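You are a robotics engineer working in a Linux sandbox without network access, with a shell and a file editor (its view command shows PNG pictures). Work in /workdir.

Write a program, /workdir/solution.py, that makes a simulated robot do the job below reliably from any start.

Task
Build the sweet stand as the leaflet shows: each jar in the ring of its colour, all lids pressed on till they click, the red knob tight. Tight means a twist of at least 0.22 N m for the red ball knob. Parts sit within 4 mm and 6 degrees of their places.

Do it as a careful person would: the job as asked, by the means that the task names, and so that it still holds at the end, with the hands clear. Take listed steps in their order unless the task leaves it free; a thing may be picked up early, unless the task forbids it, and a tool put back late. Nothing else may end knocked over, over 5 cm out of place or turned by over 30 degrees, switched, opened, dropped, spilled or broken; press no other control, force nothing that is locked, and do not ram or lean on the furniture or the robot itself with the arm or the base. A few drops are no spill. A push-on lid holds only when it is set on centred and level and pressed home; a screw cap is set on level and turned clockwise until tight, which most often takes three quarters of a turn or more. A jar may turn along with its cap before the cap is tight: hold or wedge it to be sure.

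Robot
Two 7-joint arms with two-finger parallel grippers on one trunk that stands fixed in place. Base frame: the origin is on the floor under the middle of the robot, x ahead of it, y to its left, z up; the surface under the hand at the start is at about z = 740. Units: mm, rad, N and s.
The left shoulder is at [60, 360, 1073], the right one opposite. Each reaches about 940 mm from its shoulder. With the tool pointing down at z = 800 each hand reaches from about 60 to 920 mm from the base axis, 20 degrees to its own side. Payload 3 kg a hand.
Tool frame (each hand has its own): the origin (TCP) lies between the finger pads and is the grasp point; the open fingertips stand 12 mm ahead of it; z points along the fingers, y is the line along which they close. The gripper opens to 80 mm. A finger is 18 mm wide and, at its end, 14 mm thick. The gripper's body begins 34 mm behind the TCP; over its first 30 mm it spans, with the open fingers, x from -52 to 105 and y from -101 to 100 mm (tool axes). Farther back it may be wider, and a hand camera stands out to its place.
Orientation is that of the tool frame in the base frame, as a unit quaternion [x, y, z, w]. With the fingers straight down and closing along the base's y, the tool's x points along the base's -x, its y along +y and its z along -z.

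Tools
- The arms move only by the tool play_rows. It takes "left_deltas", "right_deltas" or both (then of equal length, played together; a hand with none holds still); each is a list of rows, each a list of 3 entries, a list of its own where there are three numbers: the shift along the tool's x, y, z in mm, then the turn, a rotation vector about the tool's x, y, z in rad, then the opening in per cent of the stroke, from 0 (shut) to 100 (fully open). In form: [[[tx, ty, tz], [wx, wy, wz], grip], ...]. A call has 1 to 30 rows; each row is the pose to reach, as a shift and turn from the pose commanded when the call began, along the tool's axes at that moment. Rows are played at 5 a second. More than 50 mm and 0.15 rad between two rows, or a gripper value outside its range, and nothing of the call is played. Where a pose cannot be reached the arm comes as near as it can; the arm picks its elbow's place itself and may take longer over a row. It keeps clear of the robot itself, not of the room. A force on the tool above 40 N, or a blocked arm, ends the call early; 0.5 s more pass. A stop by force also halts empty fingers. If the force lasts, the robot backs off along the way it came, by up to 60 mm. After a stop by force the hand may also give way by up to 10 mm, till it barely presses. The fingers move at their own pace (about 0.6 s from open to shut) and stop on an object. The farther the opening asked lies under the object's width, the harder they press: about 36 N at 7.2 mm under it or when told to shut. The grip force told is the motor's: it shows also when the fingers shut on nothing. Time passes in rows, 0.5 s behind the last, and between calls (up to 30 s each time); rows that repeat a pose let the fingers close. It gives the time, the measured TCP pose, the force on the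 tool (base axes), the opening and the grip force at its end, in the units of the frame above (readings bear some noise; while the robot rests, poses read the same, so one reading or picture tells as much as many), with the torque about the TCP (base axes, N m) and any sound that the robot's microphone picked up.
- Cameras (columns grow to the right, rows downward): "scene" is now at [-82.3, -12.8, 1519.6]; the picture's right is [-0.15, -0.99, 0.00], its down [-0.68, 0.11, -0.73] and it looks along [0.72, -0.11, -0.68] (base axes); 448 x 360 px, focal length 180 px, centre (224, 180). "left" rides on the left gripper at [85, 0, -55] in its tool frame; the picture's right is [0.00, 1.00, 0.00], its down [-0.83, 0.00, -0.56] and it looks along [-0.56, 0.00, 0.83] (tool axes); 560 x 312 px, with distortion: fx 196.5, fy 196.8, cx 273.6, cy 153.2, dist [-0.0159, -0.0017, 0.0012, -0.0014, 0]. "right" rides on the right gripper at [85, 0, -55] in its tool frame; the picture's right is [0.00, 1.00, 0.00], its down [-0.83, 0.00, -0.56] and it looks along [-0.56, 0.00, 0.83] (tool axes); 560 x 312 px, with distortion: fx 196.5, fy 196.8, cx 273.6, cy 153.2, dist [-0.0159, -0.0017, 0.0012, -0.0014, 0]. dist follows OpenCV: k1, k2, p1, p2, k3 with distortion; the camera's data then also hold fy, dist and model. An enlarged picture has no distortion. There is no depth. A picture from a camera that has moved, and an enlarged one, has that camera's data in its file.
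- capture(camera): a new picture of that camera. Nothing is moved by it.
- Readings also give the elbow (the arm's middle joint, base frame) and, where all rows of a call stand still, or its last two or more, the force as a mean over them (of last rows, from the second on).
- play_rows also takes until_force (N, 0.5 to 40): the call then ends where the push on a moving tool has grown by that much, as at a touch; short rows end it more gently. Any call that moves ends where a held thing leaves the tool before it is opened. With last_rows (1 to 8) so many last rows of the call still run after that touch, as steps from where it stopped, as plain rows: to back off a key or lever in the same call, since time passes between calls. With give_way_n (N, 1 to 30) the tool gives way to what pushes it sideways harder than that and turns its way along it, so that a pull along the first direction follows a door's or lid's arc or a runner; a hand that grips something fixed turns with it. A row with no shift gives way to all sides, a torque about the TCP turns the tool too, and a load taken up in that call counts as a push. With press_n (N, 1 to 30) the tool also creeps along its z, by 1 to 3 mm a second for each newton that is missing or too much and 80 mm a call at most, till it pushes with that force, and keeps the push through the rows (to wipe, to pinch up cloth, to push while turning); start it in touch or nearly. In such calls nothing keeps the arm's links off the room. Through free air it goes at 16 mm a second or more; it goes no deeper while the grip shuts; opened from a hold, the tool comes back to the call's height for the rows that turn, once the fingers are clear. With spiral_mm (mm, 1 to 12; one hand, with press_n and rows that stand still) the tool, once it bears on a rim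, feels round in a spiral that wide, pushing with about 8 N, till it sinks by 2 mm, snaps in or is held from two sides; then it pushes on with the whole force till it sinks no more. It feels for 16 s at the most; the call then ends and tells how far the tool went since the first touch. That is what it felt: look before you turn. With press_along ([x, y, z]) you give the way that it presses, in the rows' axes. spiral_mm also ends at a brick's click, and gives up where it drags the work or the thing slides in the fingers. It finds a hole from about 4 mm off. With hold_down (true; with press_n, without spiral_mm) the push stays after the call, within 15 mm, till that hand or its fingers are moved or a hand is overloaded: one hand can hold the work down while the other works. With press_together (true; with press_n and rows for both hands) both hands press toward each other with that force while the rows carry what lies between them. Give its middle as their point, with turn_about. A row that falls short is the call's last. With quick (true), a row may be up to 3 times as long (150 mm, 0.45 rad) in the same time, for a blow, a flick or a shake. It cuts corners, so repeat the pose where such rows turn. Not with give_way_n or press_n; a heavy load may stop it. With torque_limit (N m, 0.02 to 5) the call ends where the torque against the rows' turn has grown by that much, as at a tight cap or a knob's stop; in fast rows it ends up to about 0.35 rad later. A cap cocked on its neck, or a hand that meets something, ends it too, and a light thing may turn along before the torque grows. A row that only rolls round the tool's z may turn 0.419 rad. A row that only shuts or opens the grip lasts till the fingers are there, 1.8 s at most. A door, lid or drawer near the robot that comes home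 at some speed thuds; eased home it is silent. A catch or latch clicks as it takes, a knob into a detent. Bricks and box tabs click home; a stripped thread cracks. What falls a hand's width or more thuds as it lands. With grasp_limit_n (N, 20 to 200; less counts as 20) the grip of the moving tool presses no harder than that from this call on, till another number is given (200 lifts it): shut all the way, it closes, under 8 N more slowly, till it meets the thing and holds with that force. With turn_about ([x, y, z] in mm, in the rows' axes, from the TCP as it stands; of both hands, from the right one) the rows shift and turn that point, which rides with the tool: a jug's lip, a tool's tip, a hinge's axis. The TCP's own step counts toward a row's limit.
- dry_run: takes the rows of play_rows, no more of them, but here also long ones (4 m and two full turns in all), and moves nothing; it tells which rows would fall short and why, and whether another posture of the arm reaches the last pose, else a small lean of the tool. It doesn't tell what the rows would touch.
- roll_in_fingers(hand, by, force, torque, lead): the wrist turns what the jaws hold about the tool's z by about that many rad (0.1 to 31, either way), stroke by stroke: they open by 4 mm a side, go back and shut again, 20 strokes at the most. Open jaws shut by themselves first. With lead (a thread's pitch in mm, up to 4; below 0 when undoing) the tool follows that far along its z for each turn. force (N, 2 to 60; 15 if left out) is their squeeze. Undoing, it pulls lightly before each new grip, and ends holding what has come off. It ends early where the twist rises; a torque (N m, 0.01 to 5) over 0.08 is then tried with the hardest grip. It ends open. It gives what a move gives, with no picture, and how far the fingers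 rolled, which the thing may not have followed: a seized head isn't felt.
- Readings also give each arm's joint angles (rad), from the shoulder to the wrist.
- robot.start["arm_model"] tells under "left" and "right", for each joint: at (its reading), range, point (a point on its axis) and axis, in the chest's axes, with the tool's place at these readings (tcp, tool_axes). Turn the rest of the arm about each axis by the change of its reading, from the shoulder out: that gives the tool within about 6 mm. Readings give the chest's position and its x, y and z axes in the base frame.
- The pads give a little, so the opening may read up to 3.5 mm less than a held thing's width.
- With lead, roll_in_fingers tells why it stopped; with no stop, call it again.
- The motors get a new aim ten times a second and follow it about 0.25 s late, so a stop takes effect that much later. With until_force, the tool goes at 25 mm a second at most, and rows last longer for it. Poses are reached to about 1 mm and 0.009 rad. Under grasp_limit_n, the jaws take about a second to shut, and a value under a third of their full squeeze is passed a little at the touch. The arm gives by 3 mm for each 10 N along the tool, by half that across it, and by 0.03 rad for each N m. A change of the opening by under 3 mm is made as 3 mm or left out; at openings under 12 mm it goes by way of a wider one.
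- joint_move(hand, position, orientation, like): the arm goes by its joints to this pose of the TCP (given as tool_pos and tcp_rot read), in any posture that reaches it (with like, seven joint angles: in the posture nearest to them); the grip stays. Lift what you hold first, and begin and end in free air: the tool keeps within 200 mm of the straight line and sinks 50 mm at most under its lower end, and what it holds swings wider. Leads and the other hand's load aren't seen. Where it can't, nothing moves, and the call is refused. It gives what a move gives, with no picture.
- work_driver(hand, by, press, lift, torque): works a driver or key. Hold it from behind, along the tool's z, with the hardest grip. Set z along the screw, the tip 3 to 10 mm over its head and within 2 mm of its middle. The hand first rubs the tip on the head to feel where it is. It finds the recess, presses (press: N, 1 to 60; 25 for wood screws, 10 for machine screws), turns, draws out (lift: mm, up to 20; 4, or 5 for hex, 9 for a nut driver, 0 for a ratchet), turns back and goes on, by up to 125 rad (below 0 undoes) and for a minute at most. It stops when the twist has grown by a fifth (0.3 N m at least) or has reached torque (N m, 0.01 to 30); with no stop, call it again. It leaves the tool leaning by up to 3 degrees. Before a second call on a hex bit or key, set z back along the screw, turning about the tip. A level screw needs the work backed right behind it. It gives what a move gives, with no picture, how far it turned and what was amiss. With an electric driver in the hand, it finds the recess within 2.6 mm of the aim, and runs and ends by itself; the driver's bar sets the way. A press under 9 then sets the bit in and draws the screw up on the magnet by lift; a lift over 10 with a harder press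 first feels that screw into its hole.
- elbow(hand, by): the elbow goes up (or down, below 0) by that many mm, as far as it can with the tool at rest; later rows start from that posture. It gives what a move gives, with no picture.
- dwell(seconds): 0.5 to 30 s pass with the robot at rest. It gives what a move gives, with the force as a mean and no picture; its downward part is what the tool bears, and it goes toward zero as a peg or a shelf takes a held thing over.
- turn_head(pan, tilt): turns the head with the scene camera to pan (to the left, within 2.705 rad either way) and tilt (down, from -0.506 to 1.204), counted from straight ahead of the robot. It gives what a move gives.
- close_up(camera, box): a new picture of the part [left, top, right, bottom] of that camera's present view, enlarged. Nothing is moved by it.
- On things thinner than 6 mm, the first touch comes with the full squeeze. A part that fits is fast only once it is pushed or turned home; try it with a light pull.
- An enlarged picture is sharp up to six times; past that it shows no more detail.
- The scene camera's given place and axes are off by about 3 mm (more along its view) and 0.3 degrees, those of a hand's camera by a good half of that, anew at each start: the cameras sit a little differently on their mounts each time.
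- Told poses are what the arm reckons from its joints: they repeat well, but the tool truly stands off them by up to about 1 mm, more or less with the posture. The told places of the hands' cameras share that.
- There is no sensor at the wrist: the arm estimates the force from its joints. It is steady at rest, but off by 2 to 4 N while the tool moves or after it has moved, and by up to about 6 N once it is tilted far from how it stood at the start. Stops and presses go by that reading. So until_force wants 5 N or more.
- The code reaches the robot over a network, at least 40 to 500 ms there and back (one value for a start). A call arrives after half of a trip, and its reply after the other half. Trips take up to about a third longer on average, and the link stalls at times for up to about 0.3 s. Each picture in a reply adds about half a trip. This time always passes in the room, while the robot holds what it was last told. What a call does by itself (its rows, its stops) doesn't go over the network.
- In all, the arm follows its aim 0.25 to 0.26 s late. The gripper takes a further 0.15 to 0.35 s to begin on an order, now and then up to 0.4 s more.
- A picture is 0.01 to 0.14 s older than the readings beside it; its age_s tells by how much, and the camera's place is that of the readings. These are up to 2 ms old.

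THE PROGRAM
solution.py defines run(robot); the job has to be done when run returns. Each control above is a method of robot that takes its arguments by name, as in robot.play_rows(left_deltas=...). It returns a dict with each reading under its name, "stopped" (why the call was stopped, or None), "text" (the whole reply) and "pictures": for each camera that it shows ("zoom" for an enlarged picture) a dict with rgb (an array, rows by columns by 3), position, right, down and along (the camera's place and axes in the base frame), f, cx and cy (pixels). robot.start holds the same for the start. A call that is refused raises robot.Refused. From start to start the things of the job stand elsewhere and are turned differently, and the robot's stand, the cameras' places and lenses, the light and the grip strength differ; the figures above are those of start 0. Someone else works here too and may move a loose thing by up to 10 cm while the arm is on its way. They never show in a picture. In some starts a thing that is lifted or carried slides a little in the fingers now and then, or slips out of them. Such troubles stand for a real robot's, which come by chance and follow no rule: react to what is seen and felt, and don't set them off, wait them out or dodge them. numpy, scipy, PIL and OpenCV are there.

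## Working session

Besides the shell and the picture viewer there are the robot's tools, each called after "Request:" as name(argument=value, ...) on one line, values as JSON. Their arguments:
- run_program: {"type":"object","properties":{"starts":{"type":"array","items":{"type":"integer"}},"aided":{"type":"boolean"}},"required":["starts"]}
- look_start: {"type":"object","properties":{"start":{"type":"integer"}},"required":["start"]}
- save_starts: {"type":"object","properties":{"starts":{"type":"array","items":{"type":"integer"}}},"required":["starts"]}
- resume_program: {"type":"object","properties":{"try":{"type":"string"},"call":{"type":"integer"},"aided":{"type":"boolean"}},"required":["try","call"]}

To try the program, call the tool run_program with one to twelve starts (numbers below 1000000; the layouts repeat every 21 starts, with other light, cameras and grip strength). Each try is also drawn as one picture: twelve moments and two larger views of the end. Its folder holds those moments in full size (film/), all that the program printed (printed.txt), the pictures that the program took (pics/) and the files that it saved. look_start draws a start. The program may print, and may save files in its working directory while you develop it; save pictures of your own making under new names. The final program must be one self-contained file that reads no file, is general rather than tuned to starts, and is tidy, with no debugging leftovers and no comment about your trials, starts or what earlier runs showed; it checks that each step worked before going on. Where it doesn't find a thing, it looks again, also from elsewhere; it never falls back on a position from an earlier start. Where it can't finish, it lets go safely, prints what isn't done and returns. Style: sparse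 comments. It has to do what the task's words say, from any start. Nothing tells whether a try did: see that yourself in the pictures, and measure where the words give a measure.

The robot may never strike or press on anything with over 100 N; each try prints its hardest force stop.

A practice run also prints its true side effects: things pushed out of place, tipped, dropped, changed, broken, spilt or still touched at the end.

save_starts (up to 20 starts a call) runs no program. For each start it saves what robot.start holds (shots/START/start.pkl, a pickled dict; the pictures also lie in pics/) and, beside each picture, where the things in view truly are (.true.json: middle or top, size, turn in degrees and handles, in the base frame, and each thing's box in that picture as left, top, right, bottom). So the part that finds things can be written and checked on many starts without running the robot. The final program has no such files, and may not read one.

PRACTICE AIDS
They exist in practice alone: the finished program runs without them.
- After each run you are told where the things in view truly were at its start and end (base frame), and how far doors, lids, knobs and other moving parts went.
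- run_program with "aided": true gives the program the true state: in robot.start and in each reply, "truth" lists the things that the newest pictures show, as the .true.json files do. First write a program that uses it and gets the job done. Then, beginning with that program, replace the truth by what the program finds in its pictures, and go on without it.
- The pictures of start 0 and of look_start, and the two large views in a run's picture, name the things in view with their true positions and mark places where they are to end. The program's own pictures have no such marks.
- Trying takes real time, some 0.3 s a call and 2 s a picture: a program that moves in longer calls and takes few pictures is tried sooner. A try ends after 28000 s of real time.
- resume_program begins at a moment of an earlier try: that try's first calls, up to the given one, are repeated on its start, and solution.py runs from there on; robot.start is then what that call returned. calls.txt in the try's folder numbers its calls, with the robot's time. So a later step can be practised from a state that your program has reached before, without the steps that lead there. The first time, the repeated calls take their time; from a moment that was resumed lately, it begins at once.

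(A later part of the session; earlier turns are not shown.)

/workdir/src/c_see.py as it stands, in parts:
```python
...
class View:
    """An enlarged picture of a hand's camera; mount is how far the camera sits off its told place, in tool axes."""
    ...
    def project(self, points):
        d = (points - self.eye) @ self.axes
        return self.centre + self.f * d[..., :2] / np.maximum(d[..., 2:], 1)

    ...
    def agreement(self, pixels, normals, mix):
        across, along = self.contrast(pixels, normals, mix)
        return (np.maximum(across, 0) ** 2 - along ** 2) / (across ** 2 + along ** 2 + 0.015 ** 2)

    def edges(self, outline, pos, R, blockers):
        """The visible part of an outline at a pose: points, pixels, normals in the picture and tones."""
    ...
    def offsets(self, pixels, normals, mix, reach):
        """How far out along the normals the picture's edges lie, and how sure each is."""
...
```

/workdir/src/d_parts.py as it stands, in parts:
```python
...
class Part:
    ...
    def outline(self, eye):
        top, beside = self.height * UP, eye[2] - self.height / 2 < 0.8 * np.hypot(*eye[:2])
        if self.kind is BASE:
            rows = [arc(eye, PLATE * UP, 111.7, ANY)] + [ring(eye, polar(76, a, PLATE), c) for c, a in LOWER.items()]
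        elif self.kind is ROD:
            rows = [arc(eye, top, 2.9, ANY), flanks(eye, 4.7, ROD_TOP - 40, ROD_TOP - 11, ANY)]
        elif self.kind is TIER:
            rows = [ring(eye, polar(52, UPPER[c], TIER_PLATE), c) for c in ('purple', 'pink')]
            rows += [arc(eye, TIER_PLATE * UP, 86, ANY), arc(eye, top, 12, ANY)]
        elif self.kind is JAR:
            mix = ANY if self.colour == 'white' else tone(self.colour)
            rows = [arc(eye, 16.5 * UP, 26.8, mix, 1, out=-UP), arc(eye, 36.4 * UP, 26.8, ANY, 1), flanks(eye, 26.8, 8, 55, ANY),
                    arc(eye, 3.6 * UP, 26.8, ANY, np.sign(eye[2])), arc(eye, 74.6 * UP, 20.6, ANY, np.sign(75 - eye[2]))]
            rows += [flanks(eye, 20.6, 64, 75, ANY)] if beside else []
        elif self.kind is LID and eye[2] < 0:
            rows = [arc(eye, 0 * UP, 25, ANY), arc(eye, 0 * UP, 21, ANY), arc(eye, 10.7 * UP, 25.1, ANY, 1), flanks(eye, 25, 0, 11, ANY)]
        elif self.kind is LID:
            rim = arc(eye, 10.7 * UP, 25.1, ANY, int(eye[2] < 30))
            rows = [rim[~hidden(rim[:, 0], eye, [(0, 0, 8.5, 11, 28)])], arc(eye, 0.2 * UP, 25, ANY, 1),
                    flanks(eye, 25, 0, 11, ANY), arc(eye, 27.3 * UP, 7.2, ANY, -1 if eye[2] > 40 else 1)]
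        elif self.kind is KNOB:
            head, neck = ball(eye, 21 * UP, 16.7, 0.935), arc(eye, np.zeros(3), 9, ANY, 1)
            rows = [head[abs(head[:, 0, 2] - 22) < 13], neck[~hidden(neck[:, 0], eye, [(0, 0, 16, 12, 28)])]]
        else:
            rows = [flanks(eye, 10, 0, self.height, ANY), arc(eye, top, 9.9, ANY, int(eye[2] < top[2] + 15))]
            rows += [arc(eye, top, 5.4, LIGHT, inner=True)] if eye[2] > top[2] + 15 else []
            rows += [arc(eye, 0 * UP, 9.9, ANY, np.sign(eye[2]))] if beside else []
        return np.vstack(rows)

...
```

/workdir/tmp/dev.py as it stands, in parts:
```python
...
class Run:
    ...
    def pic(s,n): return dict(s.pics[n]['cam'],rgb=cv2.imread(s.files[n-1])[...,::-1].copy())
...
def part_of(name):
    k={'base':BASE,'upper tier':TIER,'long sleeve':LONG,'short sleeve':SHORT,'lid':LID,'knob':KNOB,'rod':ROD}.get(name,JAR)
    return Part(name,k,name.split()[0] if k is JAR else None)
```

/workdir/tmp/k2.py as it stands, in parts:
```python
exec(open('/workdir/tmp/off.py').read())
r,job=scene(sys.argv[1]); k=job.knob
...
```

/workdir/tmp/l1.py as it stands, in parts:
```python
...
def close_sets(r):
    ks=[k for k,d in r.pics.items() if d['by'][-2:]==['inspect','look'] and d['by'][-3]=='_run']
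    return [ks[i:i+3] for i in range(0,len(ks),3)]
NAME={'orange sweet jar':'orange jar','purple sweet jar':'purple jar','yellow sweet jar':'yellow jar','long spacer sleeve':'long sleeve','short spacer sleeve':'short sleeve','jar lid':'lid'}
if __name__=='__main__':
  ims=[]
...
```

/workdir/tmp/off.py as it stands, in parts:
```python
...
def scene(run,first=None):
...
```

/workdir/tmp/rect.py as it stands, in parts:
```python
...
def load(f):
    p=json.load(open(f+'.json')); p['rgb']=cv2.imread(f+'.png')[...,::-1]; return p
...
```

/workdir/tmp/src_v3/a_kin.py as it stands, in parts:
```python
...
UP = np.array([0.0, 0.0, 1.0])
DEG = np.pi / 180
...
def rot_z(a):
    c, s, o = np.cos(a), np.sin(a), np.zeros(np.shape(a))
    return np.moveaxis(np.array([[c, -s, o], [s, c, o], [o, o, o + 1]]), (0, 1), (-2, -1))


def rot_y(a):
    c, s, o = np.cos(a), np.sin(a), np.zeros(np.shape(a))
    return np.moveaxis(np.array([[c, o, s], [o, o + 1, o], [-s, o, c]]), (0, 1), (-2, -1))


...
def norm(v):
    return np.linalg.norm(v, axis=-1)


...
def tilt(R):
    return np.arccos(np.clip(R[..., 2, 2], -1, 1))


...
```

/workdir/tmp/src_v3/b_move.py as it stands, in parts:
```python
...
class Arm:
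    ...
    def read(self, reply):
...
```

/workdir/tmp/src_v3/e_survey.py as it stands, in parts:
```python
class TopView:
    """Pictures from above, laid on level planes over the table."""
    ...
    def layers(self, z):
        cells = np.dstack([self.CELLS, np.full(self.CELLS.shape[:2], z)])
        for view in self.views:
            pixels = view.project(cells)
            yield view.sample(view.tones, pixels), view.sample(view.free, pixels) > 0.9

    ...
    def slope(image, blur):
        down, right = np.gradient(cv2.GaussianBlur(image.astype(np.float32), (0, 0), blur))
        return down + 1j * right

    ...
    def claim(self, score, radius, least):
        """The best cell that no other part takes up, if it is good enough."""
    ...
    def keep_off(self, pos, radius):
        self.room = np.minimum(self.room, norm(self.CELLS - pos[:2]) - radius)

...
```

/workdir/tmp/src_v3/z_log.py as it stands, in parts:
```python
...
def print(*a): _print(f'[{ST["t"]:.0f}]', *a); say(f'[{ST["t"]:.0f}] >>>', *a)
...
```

View /workdir/tmp/m.png

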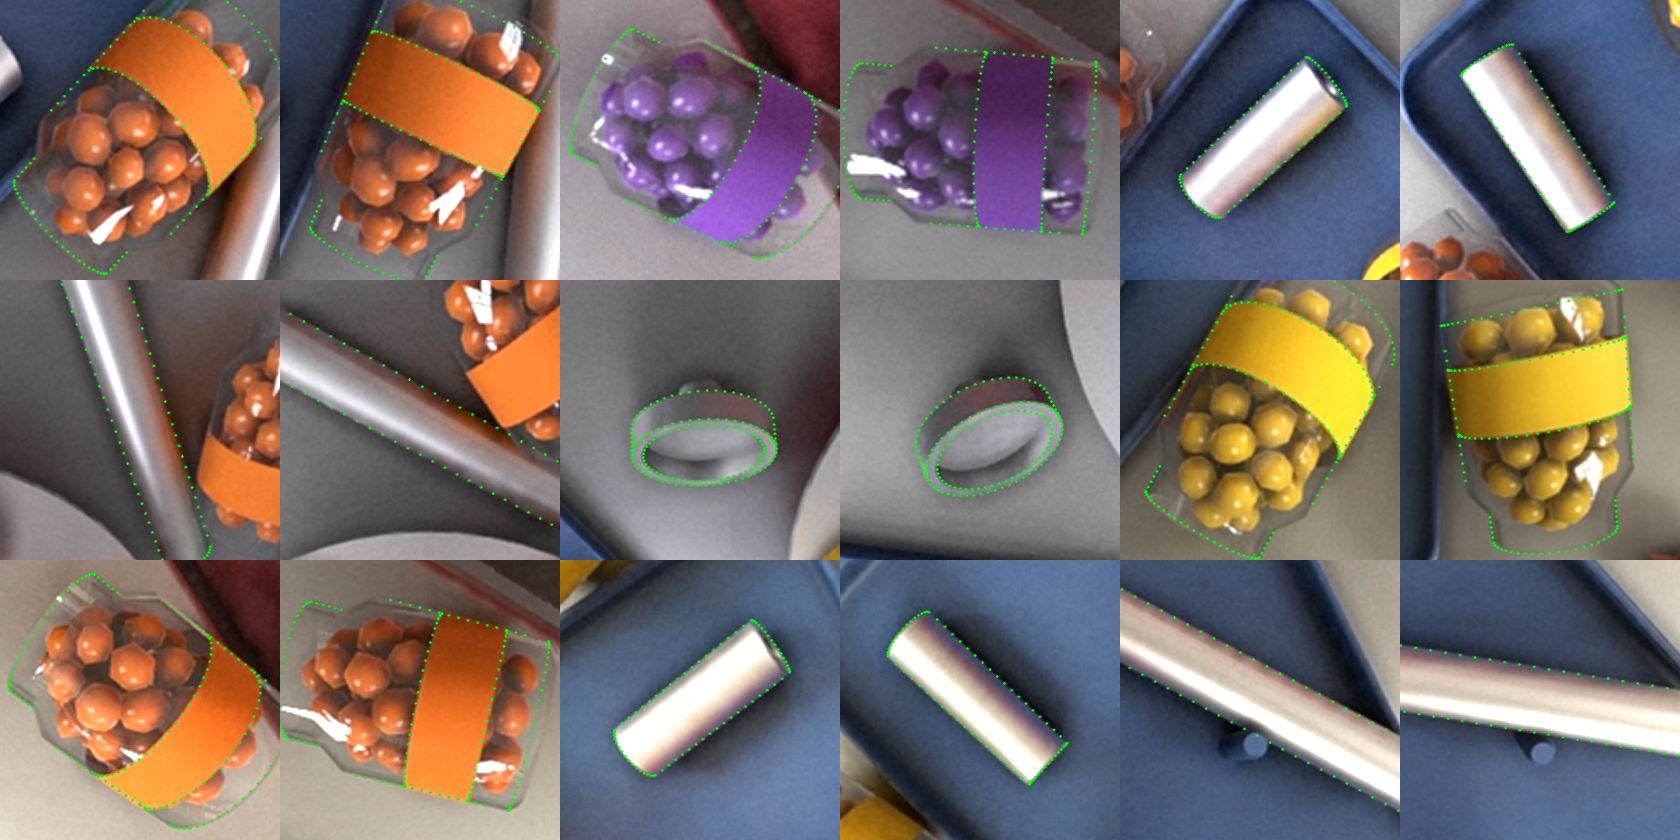

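```bash
cd /workdir; export OPENBLAS_NUM_THREADS=1; sed -i 's/arc(eye, 0 \* UP, 21, ANY)/arc(eye, 0 * UP, 21.8, ANY)/' src/d_parts.py; cat > tmp/l2.py <<'E'
exec(open('/workdir/tmp/off.py').read())
exec(open('/workdir/tmp/l1.py').read().split("if __name__")[0].split('\n',1)[1])
def scan(views, outline, pos, R, span):
    rows=[]
    for view in views:
        points,pixels,normals,mix=(a[::3] for a in view.edges(outline,pos,R,()))
        if len(points)>8: rows.append((view,pixels,normals,mix,view.project(points+np.eye(3)[:2,None])-pixels))
    if not rows: return 0,pos
    n=int(span*max(abs(flow).max() for *_,flow in rows)/2.2)
    grid=np.stack(np.meshgrid(*[np.linspace(-span,span,2*n+1)]*2),-1).reshape(-1,2)
    merit=sum(view.agreement(pixels+np.tensordot(grid,flow,1),normals,mix).sum(1) for view,pixels,normals,mix,flow in rows)
    return merit.max()/(sum(len(r[1]) for r in rows)+15),pos+np.r_[grid[merit.argmax()],0]
def rests(part,xy,z):
    for lean,lift in ((0,0),*part.kind.rests[:2]):
        for h in np.arange(0,2*np.pi,6/max(part.radius,part.height/2) if lean else 7):
            R=rot_z(h)@rot_y(lean*DEG); yield np.r_[xy-part.height/2*R[:2,2],z+lift],R
run=sys.argv[1]; r=Run(run); sets=close_sets(r); ov=[View(r.pic(k),r.pics[k]['mount']) for k in range(sets[0][0]-9,sets[0][0])]
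T={(t['name'],round(t['centre'][0]/20),round(t['centre'][1]/20)):t for k in range(sets[0][0]-9,len(r.pics)+1) for t in r.pics[k]['truth']}.values()
for t in T:
    if t['tilt']<20: continue
    part=part_of(NAME[t['name']]); t0=time.time()
    others=[(*o['centre'][:2],o['size'][0]/2) for o in T if o is not t and o['tilt']<20]
    res=[]
    for x in range(560,950,90):
        for y in range(-700,400,90):
            V=[v for v in ov if norm(v.eye[:2]-(x,y))<230]
            for pos,R in rests(part,np.array([x,y]),742):
                m,p=scan(V,part.outline,pos,R,45); c=p+part.height/2*R[:,2]
                if all(norm(c[:2]-o[:2])>o[2]+5 for o in others): res.append((m,c,tilt(R)/DEG))
    res.sort(key=lambda e:-e[0]); top=[]
    for e in res:
        if all(norm(e[1]-o[1])>35 for o in top): top.append(e)
        if len(top)==5: break
    print(t['name'],t['centre'],'%.0fs'%(time.time()-t0),[(round(m,2),c[:2].round().tolist(),round(a),'TRUE'*int(norm(c-t['centre'])<25)) for m,c,a in top],flush=True)
E
(python3 tmp/l2.py 020_start3 > tmp/o1.txt 2>&1 &  python3 tmp/l2.py 020_start7 > tmp/o2.txt 2>&1; wait); sed 's/np.float64//g' tmp/o1.txt tmp/o2.txt
```

```text
Still running in the background as job /tmp/bash_jobs.1000/5a05cf732eff (pid 5400).
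```

```bash
cd /workdir; sed 's/np.float64//g' tmp/o1.txt tmp/o2.txt
```

```text
orange sweet jar [636.0, -60.0, 766.0] 160s [((0.57), [596.0, -466.0], 0, ''), ((0.42), [635.0, -61.0], 90, 'TRUE'), ((0.4), [695.0, -514.0], 0, ''), ((0.33), [821.0, 20.0], 0, ''), ((0.33), [695.0, -694.0], 0, '')]
purple sweet jar [720.0, 369.0, 767.0] 153s [((0.49), [596.0, -466.0], 0, ''), ((0.4), [720.0, 366.0], 90, 'TRUE'), ((0.39), [636.0, -295.0], 0, ''), ((0.36), [695.0, -514.0], 0, ''), ((0.33), [821.0, 20.0], 0, '')]
long spacer sleeve [639.0, -108.0, 750.0] 132s [((0.59), [637.0, -105.0], 90, 'TRUE'), ((0.45), [631.0, -9.0], 90, ''), ((0.41), [810.0, -22.0], 90, ''), ((0.4), [713.0, -412.0], 90, ''), ((0.38), [567.0, 89.0], 90, '')]
short spacer sleeve [603.0, 0.0, 754.0] 66s [((0.62), [602.0, -1.0], 90, 'TRUE'), ((0.39), [647.0, -295.0], 90, ''), ((0.38), [938.0, -544.0], 90, ''), ((0.38), [608.0, -125.0], 90, ''), ((0.35), [838.0, -354.0], 90, '')]
yellow sweet jar [618.0, -76.0, 767.0] 163s [((0.61), [596.0, -406.0], 0, ''), ((0.57), [633.0, -618.0], 0, ''), ((0.44), [721.0, 364.0], 90, ''), ((0.34), [675.0, -475.0], 0, ''), ((0.33), [620.0, -76.0], 90, 'TRUE')]
orange sweet jar [719.0, 365.0, 767.0] 143s [((0.61), [596.0, -406.0], 0, ''), ((0.57), [633.0, -618.0], 0, ''), ((0.44), [721.0, 364.0], 90, 'TRUE'), ((0.34), [675.0, -475.0], 0, ''), ((0.33), [942.0, -532.0], 0, '')]
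long spacer sleeve [838.0, 80.0, 759.0] 133s [((0.63), [841.0, 78.0], 90, 'TRUE'), ((0.41), [618.0, -22.0], 90, ''), ((0.4), [811.0, -25.0], 90, ''), ((0.4), [637.0, 23.0], 90, ''), ((0.36), [698.0, -445.0], 90, '')]
short spacer sleeve [615.0, 0.0, 754.0] 61s [((0.62), [615.0, -2.0], 90, 'TRUE'), ((0.4), [701.0, -487.0], 90, ''), ((0.39), [847.0, -371.0], 90, ''), ((0.38), [819.0, 104.0], 90, ''), ((0.37), [725.0, 368.0], 90, '')]
```

```bash
cd /workdir; export OPENBLAS_NUM_THREADS=1; kill -- -5400 2>/dev/null; cat > tmp/l3.py <<'E'
exec(open('/workdir/tmp/off.py').read())
exec(open('/workdir/tmp/l1.py').read().split("if __name__")[0].split('\n',1)[1])
def field(top,z,fall,blur):
    total,count=0,1e-3
    for view,(tones,seen) in zip(top.views,top.layers(z)):
        w=seen*np.exp(-norm(top.CELLS-view.eye[:2])/fall)
        sl=np.dstack([top.slope(tones[...,c],blur) for c in range(3)])
        total,count=total+w*(sl**2).sum(2)/((abs(sl)**2).sum(2)+0.04**2),count+w
    return total/count
def spot(top,part,level,fall,blur,kb):
    out=[]
    for lean,lift in ((0,0),*part.kind.rests[:2]):
        half=part.height/2*UP; R0=rot_y(lean*DEG)
        rows=part.outline(half+R0.T@(350*UP)); P=(rows[:,0]-half)@R0.T; t=rows[:,1]@R0.T
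        z=level+lift+(R0@half)[2]; F=field(top,z+P[:,2].mean(),fall,blur)
        P=P[:,0]+1j*P[:,1]; t=t[:,0]+1j*t[:,1]; off=top.offsets(abs(P).max()+5)
        for h in np.arange(0,2*np.pi,5/max(part.radius,part.height/2) if lean else 7):
            e=np.exp(1j*h); k=(np.exp(-(abs(off[...,None]+P*e)/kb)**2)*-np.conj(t*e)**2).sum(2)/len(P)/(np.pi*kb**2/4)
            out.append((fftconvolve(F.astype(np.complex64),k.astype(np.complex64),'same').real,lean,h))
    return out
run=sys.argv[1]; r=Run(run); sets=close_sets(r); ov=[View(r.pic(k),r.pics[k]['mount']) for k in range(sets[0][0]-9,sets[0][0])]
_,job=scene(run)
T=list({(t['name'],round(t['centre'][0]/20),round(t['centre'][1]/20)):t for k in range(sets[0][0]-9,len(r.pics)+1) for t in r.pics[k]['truth']}.values())
extra=[(*p.pos[:2],p.radius) for p in job.lids+[job.knob] if p.pos is not None]
for t in T:
    if t['tilt']<20: continue
    part=part_of(NAME[t['name']])
    ks=min(sets,key=lambda ks:norm(np.mean([r.pics[k]['cam']['position'][:2] for k in ks],0)-t['centre'][:2]))
    for label,V in (('ov',ov),('cl',[r.view(k) for k in ks])):
      for fall,blur,kb in ((60,.6,2.),(200,.6,2.)):
        t0=time.time(); top=TopView(V)
        for o in T:
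            if o is not t and o['tilt']<20: top.keep_off(np.array(o['centre']),o['size'][0]/2)
        for x,y,rr in extra:
            if norm(np.array([x,y])-t['centre'][:2])>30: top.keep_off(np.array([x,y]),rr)
        S=spot(top,part,742,fall,blur,kb); A=np.array([s[0] for s in S]); best=A.max(0); res=[]
        for i in range(4):
            c=top.claim(best,10,-1); top.keep_off(c,25); ij=tuple(((c-top.CELLS[0,0])/2).astype(int)); s=S[A[:,ij[0],ij[1]].argmax()]
            res.append(f'{best[ij]:.2f} {c.astype(int).tolist()} {s[1]}/{s[2]/DEG:.0f}'+' TRUE'*int(norm(c-t['centre'][:2])<14))
        print(t['name'][:12],label,fall,'%.0fs'%(time.time()-t0),' | '.join(res),flush=True)
E
(timeout 550 python3 tmp/l3.py 020_start3 > tmp/o1.txt 2>&1 &  timeout 550 python3 tmp/l3.py 020_start7 > tmp/o2.txt 2>&1; wait); sed 's/np.float64//g' tmp/o1.txt tmp/o2.txt
```

```text
orange sweet ov 60 3s 0.78 [636, -294] 0/0 | 0.56 [688, -522] 0/0 | 0.45 [696, -684] 0/0 | 0.44 [924, -654] 0/0
orange sweet ov 200 2s 0.46 [924, -654] 0/0 | 0.44 [932, -518] 0/0 | 0.34 [636, -294] 0/0 | 0.33 [556, -738] 0/0
orange sweet cl 60 2s 0.29 [658, -4] 0/0 | 0.27 [620, 50] 0/0 | 0.26 [608, 12] 90/84 | 0.25 [636, -60] 90/176 TRUE
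orange sweet cl 200 2s 0.27 [658, 6] 0/0 | 0.26 [608, 16] 90/84 | 0.25 [572, -220] 0/0 | 0.23 [636, -62] 90/176 TRUE
purple sweet ov 60 3s 0.78 [636, -294] 0/0 | 0.56 [688, -522] 0/0 | 0.45 [696, -684] 0/0 | 0.44 [924, -654] 0/0
purple sweet ov 200 3s 0.46 [924, -654] 0/0 | 0.44 [932, -518] 0/0 | 0.34 [636, -294] 0/0 | 0.33 [556, -738] 0/0
purple sweet cl 60 2s 0.25 [702, 260] 0/0 | 0.25 [666, 242] 0/0 | 0.25 [724, 346] 0/0 | 0.24 [848, 384] 0/0
purple sweet cl 200 2s 0.24 [666, 240] 0/0 | 0.24 [702, 260] 0/0 | 0.24 [848, 384] 0/0 | 0.22 [820, 342] 0/0
long spacer  ov 60 5s 0.53 [976, -596] 0/0 | 0.52 [638, -108] 90/23 TRUE | 0.45 [886, -404] 90/92 | 0.44 [472, 28] 0/0
long spacer  ov 200 4s 0.55 [978, -598] 0/0 | 0.48 [638, -108] 90/23 TRUE | 0.45 [472, 28] 0/0 | 0.43 [952, -668] 0/0
long spacer  cl 60 3s 0.51 [638, -108] 90/23 TRUE | 0.40 [622, -16] 90/0 | 0.34 [612, 14] 0/0 | 0.31 [574, 80] 90/275
long spacer  cl 200 3s 0.49 [638, -108] 90/23 TRUE | 0.39 [620, -4] 90/348 | 0.33 [574, 80] 90/275 | 0.33 [626, 32] 0/0
short spacer ov 60 2s 0.60 [602, 0] 90/172 TRUE | 0.41 [920, -636] 0/0 | 0.38 [486, -70] 0/0 | 0.38 [504, -16] 90/267
short spacer ov 200 2s 0.59 [602, 0] 90/172 TRUE | 0.42 [920, -636] 0/0 | 0.38 [980, -714] 0/0 | 0.38 [950, -528] 0/0
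short spacer cl 60 1s 0.58 [604, -2] 90/172 TRUE | 0.38 [652, -60] 90/86 | 0.33 [722, -50] 90/353 | 0.33 [504, 162] 90/86
short spacer cl 200 1s 0.57 [604, -2] 90/172 TRUE | 0.34 [722, -50] 90/353 | 0.34 [504, 162] 90/86 | 0.32 [602, -114] 90/201
jar lid ov 60 4s 0.64 [694, -516] 0/0 | 0.55 [632, -290] 0/0 TRUE | 0.47 [694, -706] 0/0 | 0.38 [600, 2] 90/79
jar lid ov 200 3s 0.57 [694, -516] 0/0 | 0.46 [694, -706] 0/0 | 0.40 [632, -290] 0/0 TRUE | 0.37 [952, -698] 141/34
jar lid cl 60 2s 0.48 [632, -288] 0/0 TRUE | 0.30 [790, -314] 90/90 | 0.29 [568, -444] 90/360 | 0.29 [622, -134] 90/281
jar lid cl 200 2s 0.47 [632, -288] 0/0 TRUE | 0.32 [788, -314] 90/101 | 0.30 [568, -444] 90/360 | 0.29 [622, -134] 90/281
yellow sweet ov 60 2s 0.69 [604, -392] 0/0 | 0.61 [678, -522] 0/0 | 0.57 [624, -302] 0/0 | 0.47 [604, -430] 0/0
yellow sweet ov 200 2s 0.50 [926, -674] 0/0 | 0.48 [604, -392] 0/0 | 0.45 [604, -430] 0/0 | 0.42 [916, -644] 0/0
yellow sweet cl 60 2s 0.31 [670, -56] 0/0 | 0.30 [536, -162] 0/0 | 0.28 [570, 40] 0/0 | 0.26 [572, -222] 0/0
yellow sweet cl 200 2s 0.31 [696, -48] 0/0 | 0.28 [536, -162] 0/0 | 0.28 [570, 40] 0/0 | 0.26 [628, 24] 0/0
orange sweet ov 60 3s 0.69 [604, -392] 0/0 | 0.61 [678, -522] 0/0 | 0.57 [624, -302] 0/0 | 0.47 [604, -430] 0/0
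orange sweet ov 200 3s 0.50 [926, -674] 0/0 | 0.48 [604, -392] 0/0 | 0.45 [604, -430] 0/0 | 0.42 [916, -644] 0/0
orange sweet cl 60 2s 0.25 [666, 234] 0/0 | 0.24 [720, 366] 90/191 TRUE | 0.24 [694, 256] 0/0 | 0.23 [604, 286] 0/0
orange sweet cl 200 2s 0.25 [666, 234] 0/0 | 0.24 [720, 366] 90/191 TRUE | 0.24 [692, 260] 0/0 | 0.23 [558, 334] 0/0
long spacer  ov 60 5s 0.65 [838, 80] 90/303 TRUE | 0.54 [978, -604] 0/0 | 0.46 [470, 20] 0/0 | 0.42 [504, -664] 0/0
long spacer  ov 200 4s 0.58 [838, 80] 90/303 TRUE | 0.57 [978, -604] 0/0 | 0.47 [470, 20] 0/0 | 0.42 [504, -664] 0/0
long spacer  cl 60 4s 0.61 [838, 80] 90/303 TRUE | 0.43 [812, -40] 90/183 | 0.38 [820, 106] 90/124 | 0.36 [788, 266] 90/183
long spacer  cl 200 3s 0.55 [838, 80] 90/303 TRUE | 0.43 [812, -38] 90/183 | 0.37 [788, 266] 90/183 | 0.37 [820, 106] 90/124
short spacer ov 60 2s 0.55 [616, -2] 90/181 TRUE | 0.45 [820, 108] 90/124 | 0.42 [960, -534] 0/0 | 0.41 [850, 46] 90/315
short spacer ov 200 2s 0.54 [616, -2] 90/181 TRUE | 0.44 [822, 108] 90/124 | 0.43 [960, -534] 0/0 | 0.37 [916, -638] 0/0
short spacer cl 60 1s 0.54 [616, 0] 90/181 TRUE | 0.38 [578, -84] 0/0 | 0.35 [478, 8] 0/0 | 0.33 [634, -88] 0/0
short spacer cl 200 1s 0.52 [616, 0] 90/181 TRUE | 0.38 [578, -84] 0/0 | 0.35 [478, 8] 0/0 | 0.33 [530, -138] 90/267
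jar lid ov 60 4s 0.60 [596, -408] 0/0 | 0.52 [620, -302] 0/0 TRUE | 0.48 [680, -512] 0/0 | 0.42 [570, -138] 141/348
jar lid ov 200 4s 0.64 [596, -406] 0/0 | 0.49 [680, -514] 0/0 | 0.42 [620, -302] 0/0 TRUE | 0.39 [936, -694] 0/0
jar lid cl 60 3s 0.60 [596, -402] 0/0 | 0.46 [618, -300] 0/0 TRUE | 0.35 [650, -438] 141/112 | 0.33 [554, -430] 141/360
jar lid cl 200 2s 0.63 [596, -402] 0/0 | 0.46 [618, -300] 0/0 TRUE | 0.35 [650, -438] 141/112 | 0.32 [554, -146] 0/0
```

```bash
cd /workdir; export OPENBLAS_NUM_THREADS=1; python3 - <<'E'
import pickle,glob,numpy as np,collections
S=collections.defaultdict(list)
for f in glob.glob('/workdir/runs/01[89]*/log.pkl')+glob.glob('/workdir/runs/020*/log.pkl'):
    for d in pickle.load(open(f,'rb')):
        if d['k']=='match' and d['by']=='refine': S[d['name'].split()[-1]].append((round(d['out'][2],2),f.split('/')[3],d['name'],d['ns'][0]))
for k,v in S.items(): v.sort(); print(k,len(v),v[:5],v[len(v)//2][0])
E
grep -n -B3 -A28 "slipped" runs/019_start6/log.txt | cut -c1-200 | head -60
```

```text
base 12 [(0.67, '019_start6', 'base', 3), (0.69, '019_start1', 'base', 3), (0.69, '019_start8', 'base', 3), (0.78, '018_start7', 'base', 3), (0.79, '018_start2', 'base', 3)] 0.83
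tier 12 [(0.79, '018_start4', 'upper tier', 3), (0.81, '020_start7', 'upper tier', 3), (0.82, '019_start0', 'upper tier', 3), (0.83, '018_start7', 'upper tier', 3), (0.83, '019_start5', 'upper tier', 3)] 0.84
sleeve 28 [(0.44, '019_start8', 'short sleeve', 74), (0.44, '019_start8', 'short sleeve', 101), (0.46, '019_start8', 'short sleeve', 3), (0.48, '019_start8', 'short sleeve', 34), (0.48, '019_start8', 'short sleeve', 112)] 0.72
lid 96 [(0.64, '018_start2', 'lid', 3), (0.64, '019_start5', 'lid', 3), (0.65, '018_start4', 'lid', 3), (0.65, '019_start3', 'lid', 3), (0.65, '019_start8', 'lid', 3)] 0.76
knob 12 [(0.65, '019_start8', 'knob', 3), (0.67, '019_start1', 'knob', 3), (0.67, '019_start6', 'knob', 3), (0.84, '019_start0', 'knob', 3), (0.86, '018_start0', 'knob', 3)] 0.87
jar 107 [(0.24, '019_start5', 'white jar', 170), (0.25, '019_start5', 'white jar', 160), (0.27, '019_start5', 'white jar', 135), (0.27, '019_start5', 'white jar', 181), (0.28, '019_start5', 'white jar', 150)] 0.58
115-    #41 locate lid share 0.93 moved [1.9 0.1 0. ] tilt 0.0 err [-1.4 -2.2  0. ] prior [-3.3 -2.2  0. ]
116-    #42 locate lid share 0.56 moved [-0.3 -0.4  0. ] tilt 0.0 err [-1.7 -2.6  0. ] prior [-1.4 -2.2  0. ]
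117-    ! 323.4 ['stopped (right hand): the held thing left the tool; the commanded pose is now the measured one'] [836.8, -281.1, 926.8] 0.0 ['come_over', 'travel', 'swing', 'jump', 'call']
118:[323] >>> setback: the lid slipped out
119-    ! 324.7 ['heard: thud'] [837.3, -282.1, 927.2] 12.1 ['free_hands', 'jaws', 'stay', 'play', 'call']
120-[325] >>> ['heard: thud']
121-  [367] survey ['lid'] cpu 4.3
122-    #52 fit_freely lid share 0.86 moved [-17.4   6.3   0. ] tilt 0.0 
123-    #52 fit_freely lid share 0.85 moved [-0.2  0.3  0. ] tilt 0.2 
124-    #52 fit_freely lid share 0.82 moved [-0.1  0.1  0. ] tilt 0.3 
125-  [378] search ('lid', array([ 819. , -244.6,  780. ]), np.float64(0.0)) cpu 1.9
126-  [378] plan ('right', 'lid', [819.0, -245.0, 780.0], None) cpu 4.6
127-  [378] plan ('right', 'lid', [644.0, -630.0, 744.0], [20.5, 0, 0, -25, 0]) cpu 0.8
128-    #55 locate lid share 0.96 moved [ 1.5 -0.7  0. ] tilt 0.0 
129-    #56 locate lid share 0.75 moved [-0.3  0.4  0. ] tilt 0.0 
130-  [406] take ('right', 'lid', 14.3) cpu 0.5
131-    #57 check_hold lid share 0.86 moved [ 0.2  0.  -1. ] tilt 0.5 
132-    #57 locate green jar share 0.67 moved [0.6 0.7 0. ] tilt 0.0 err [-1.9 -1.5 -0. ] prior [-2.5 -2.2 -0. ]
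133-    #58 check_hold lid share 0.89 moved [ 0.3  0.  -0.4] tilt 0.6 
134-    #58 locate green jar share 0.74 moved [0.3 0.3 0. ] tilt 0.0 err [-1.6 -1.2 -0. ] prior [-1.9 -1.5 -0. ]
135-  [412] sink 838 3.2 force [0.7 1.3 2.1] cpu 0.0
136-    ! 414.5 ['heard: snap'] [814.0, -242.3, 867.7] 14.5 ['g', 'close_jar', 'stay', 'play', 'call']
137-  [420] close_jar green jar DONE cpu 6.0
138-  [420] plan ('right', 'lid', [819.0, -245.0, 780.0], None) cpu 3.7
139-  [420] plan ('right', 'lid', [668.0, -476.0, 744.0], [20.5, 0, 0, 45, -30]) cpu 0.7
140-    #59 locate lid share 0.90 moved [ 1.8 -0.   0. ] tilt 0.0 
141-    #60 locate lid share 0.59 moved [-0.3 -0.6  0. ] tilt 0.0 
142-  [449] take ('right', 'lid', 14.3) cpu 4.8
143-    #61 check_hold lid share 0.78 moved [-0.1  0.1 -1.2] tilt 0.0 
144-    #61 locate orange jar share 0.75 moved [0.7 0.5 0. ] tilt 0.0 err [-0.1 -2.2 -0. ] prior [-0.8 -2.7 -0. ]
145-    #62 check_hold lid share 0.95 moved [ 0.4 -0.2 -0.7] tilt 0.0 
146-    #62 locate orange jar share 0.68 moved [0.2 0.2 0. ] tilt 0.0 err [ 0. -2. -0.] prior [-0.1 -2.2 -0. ]
```

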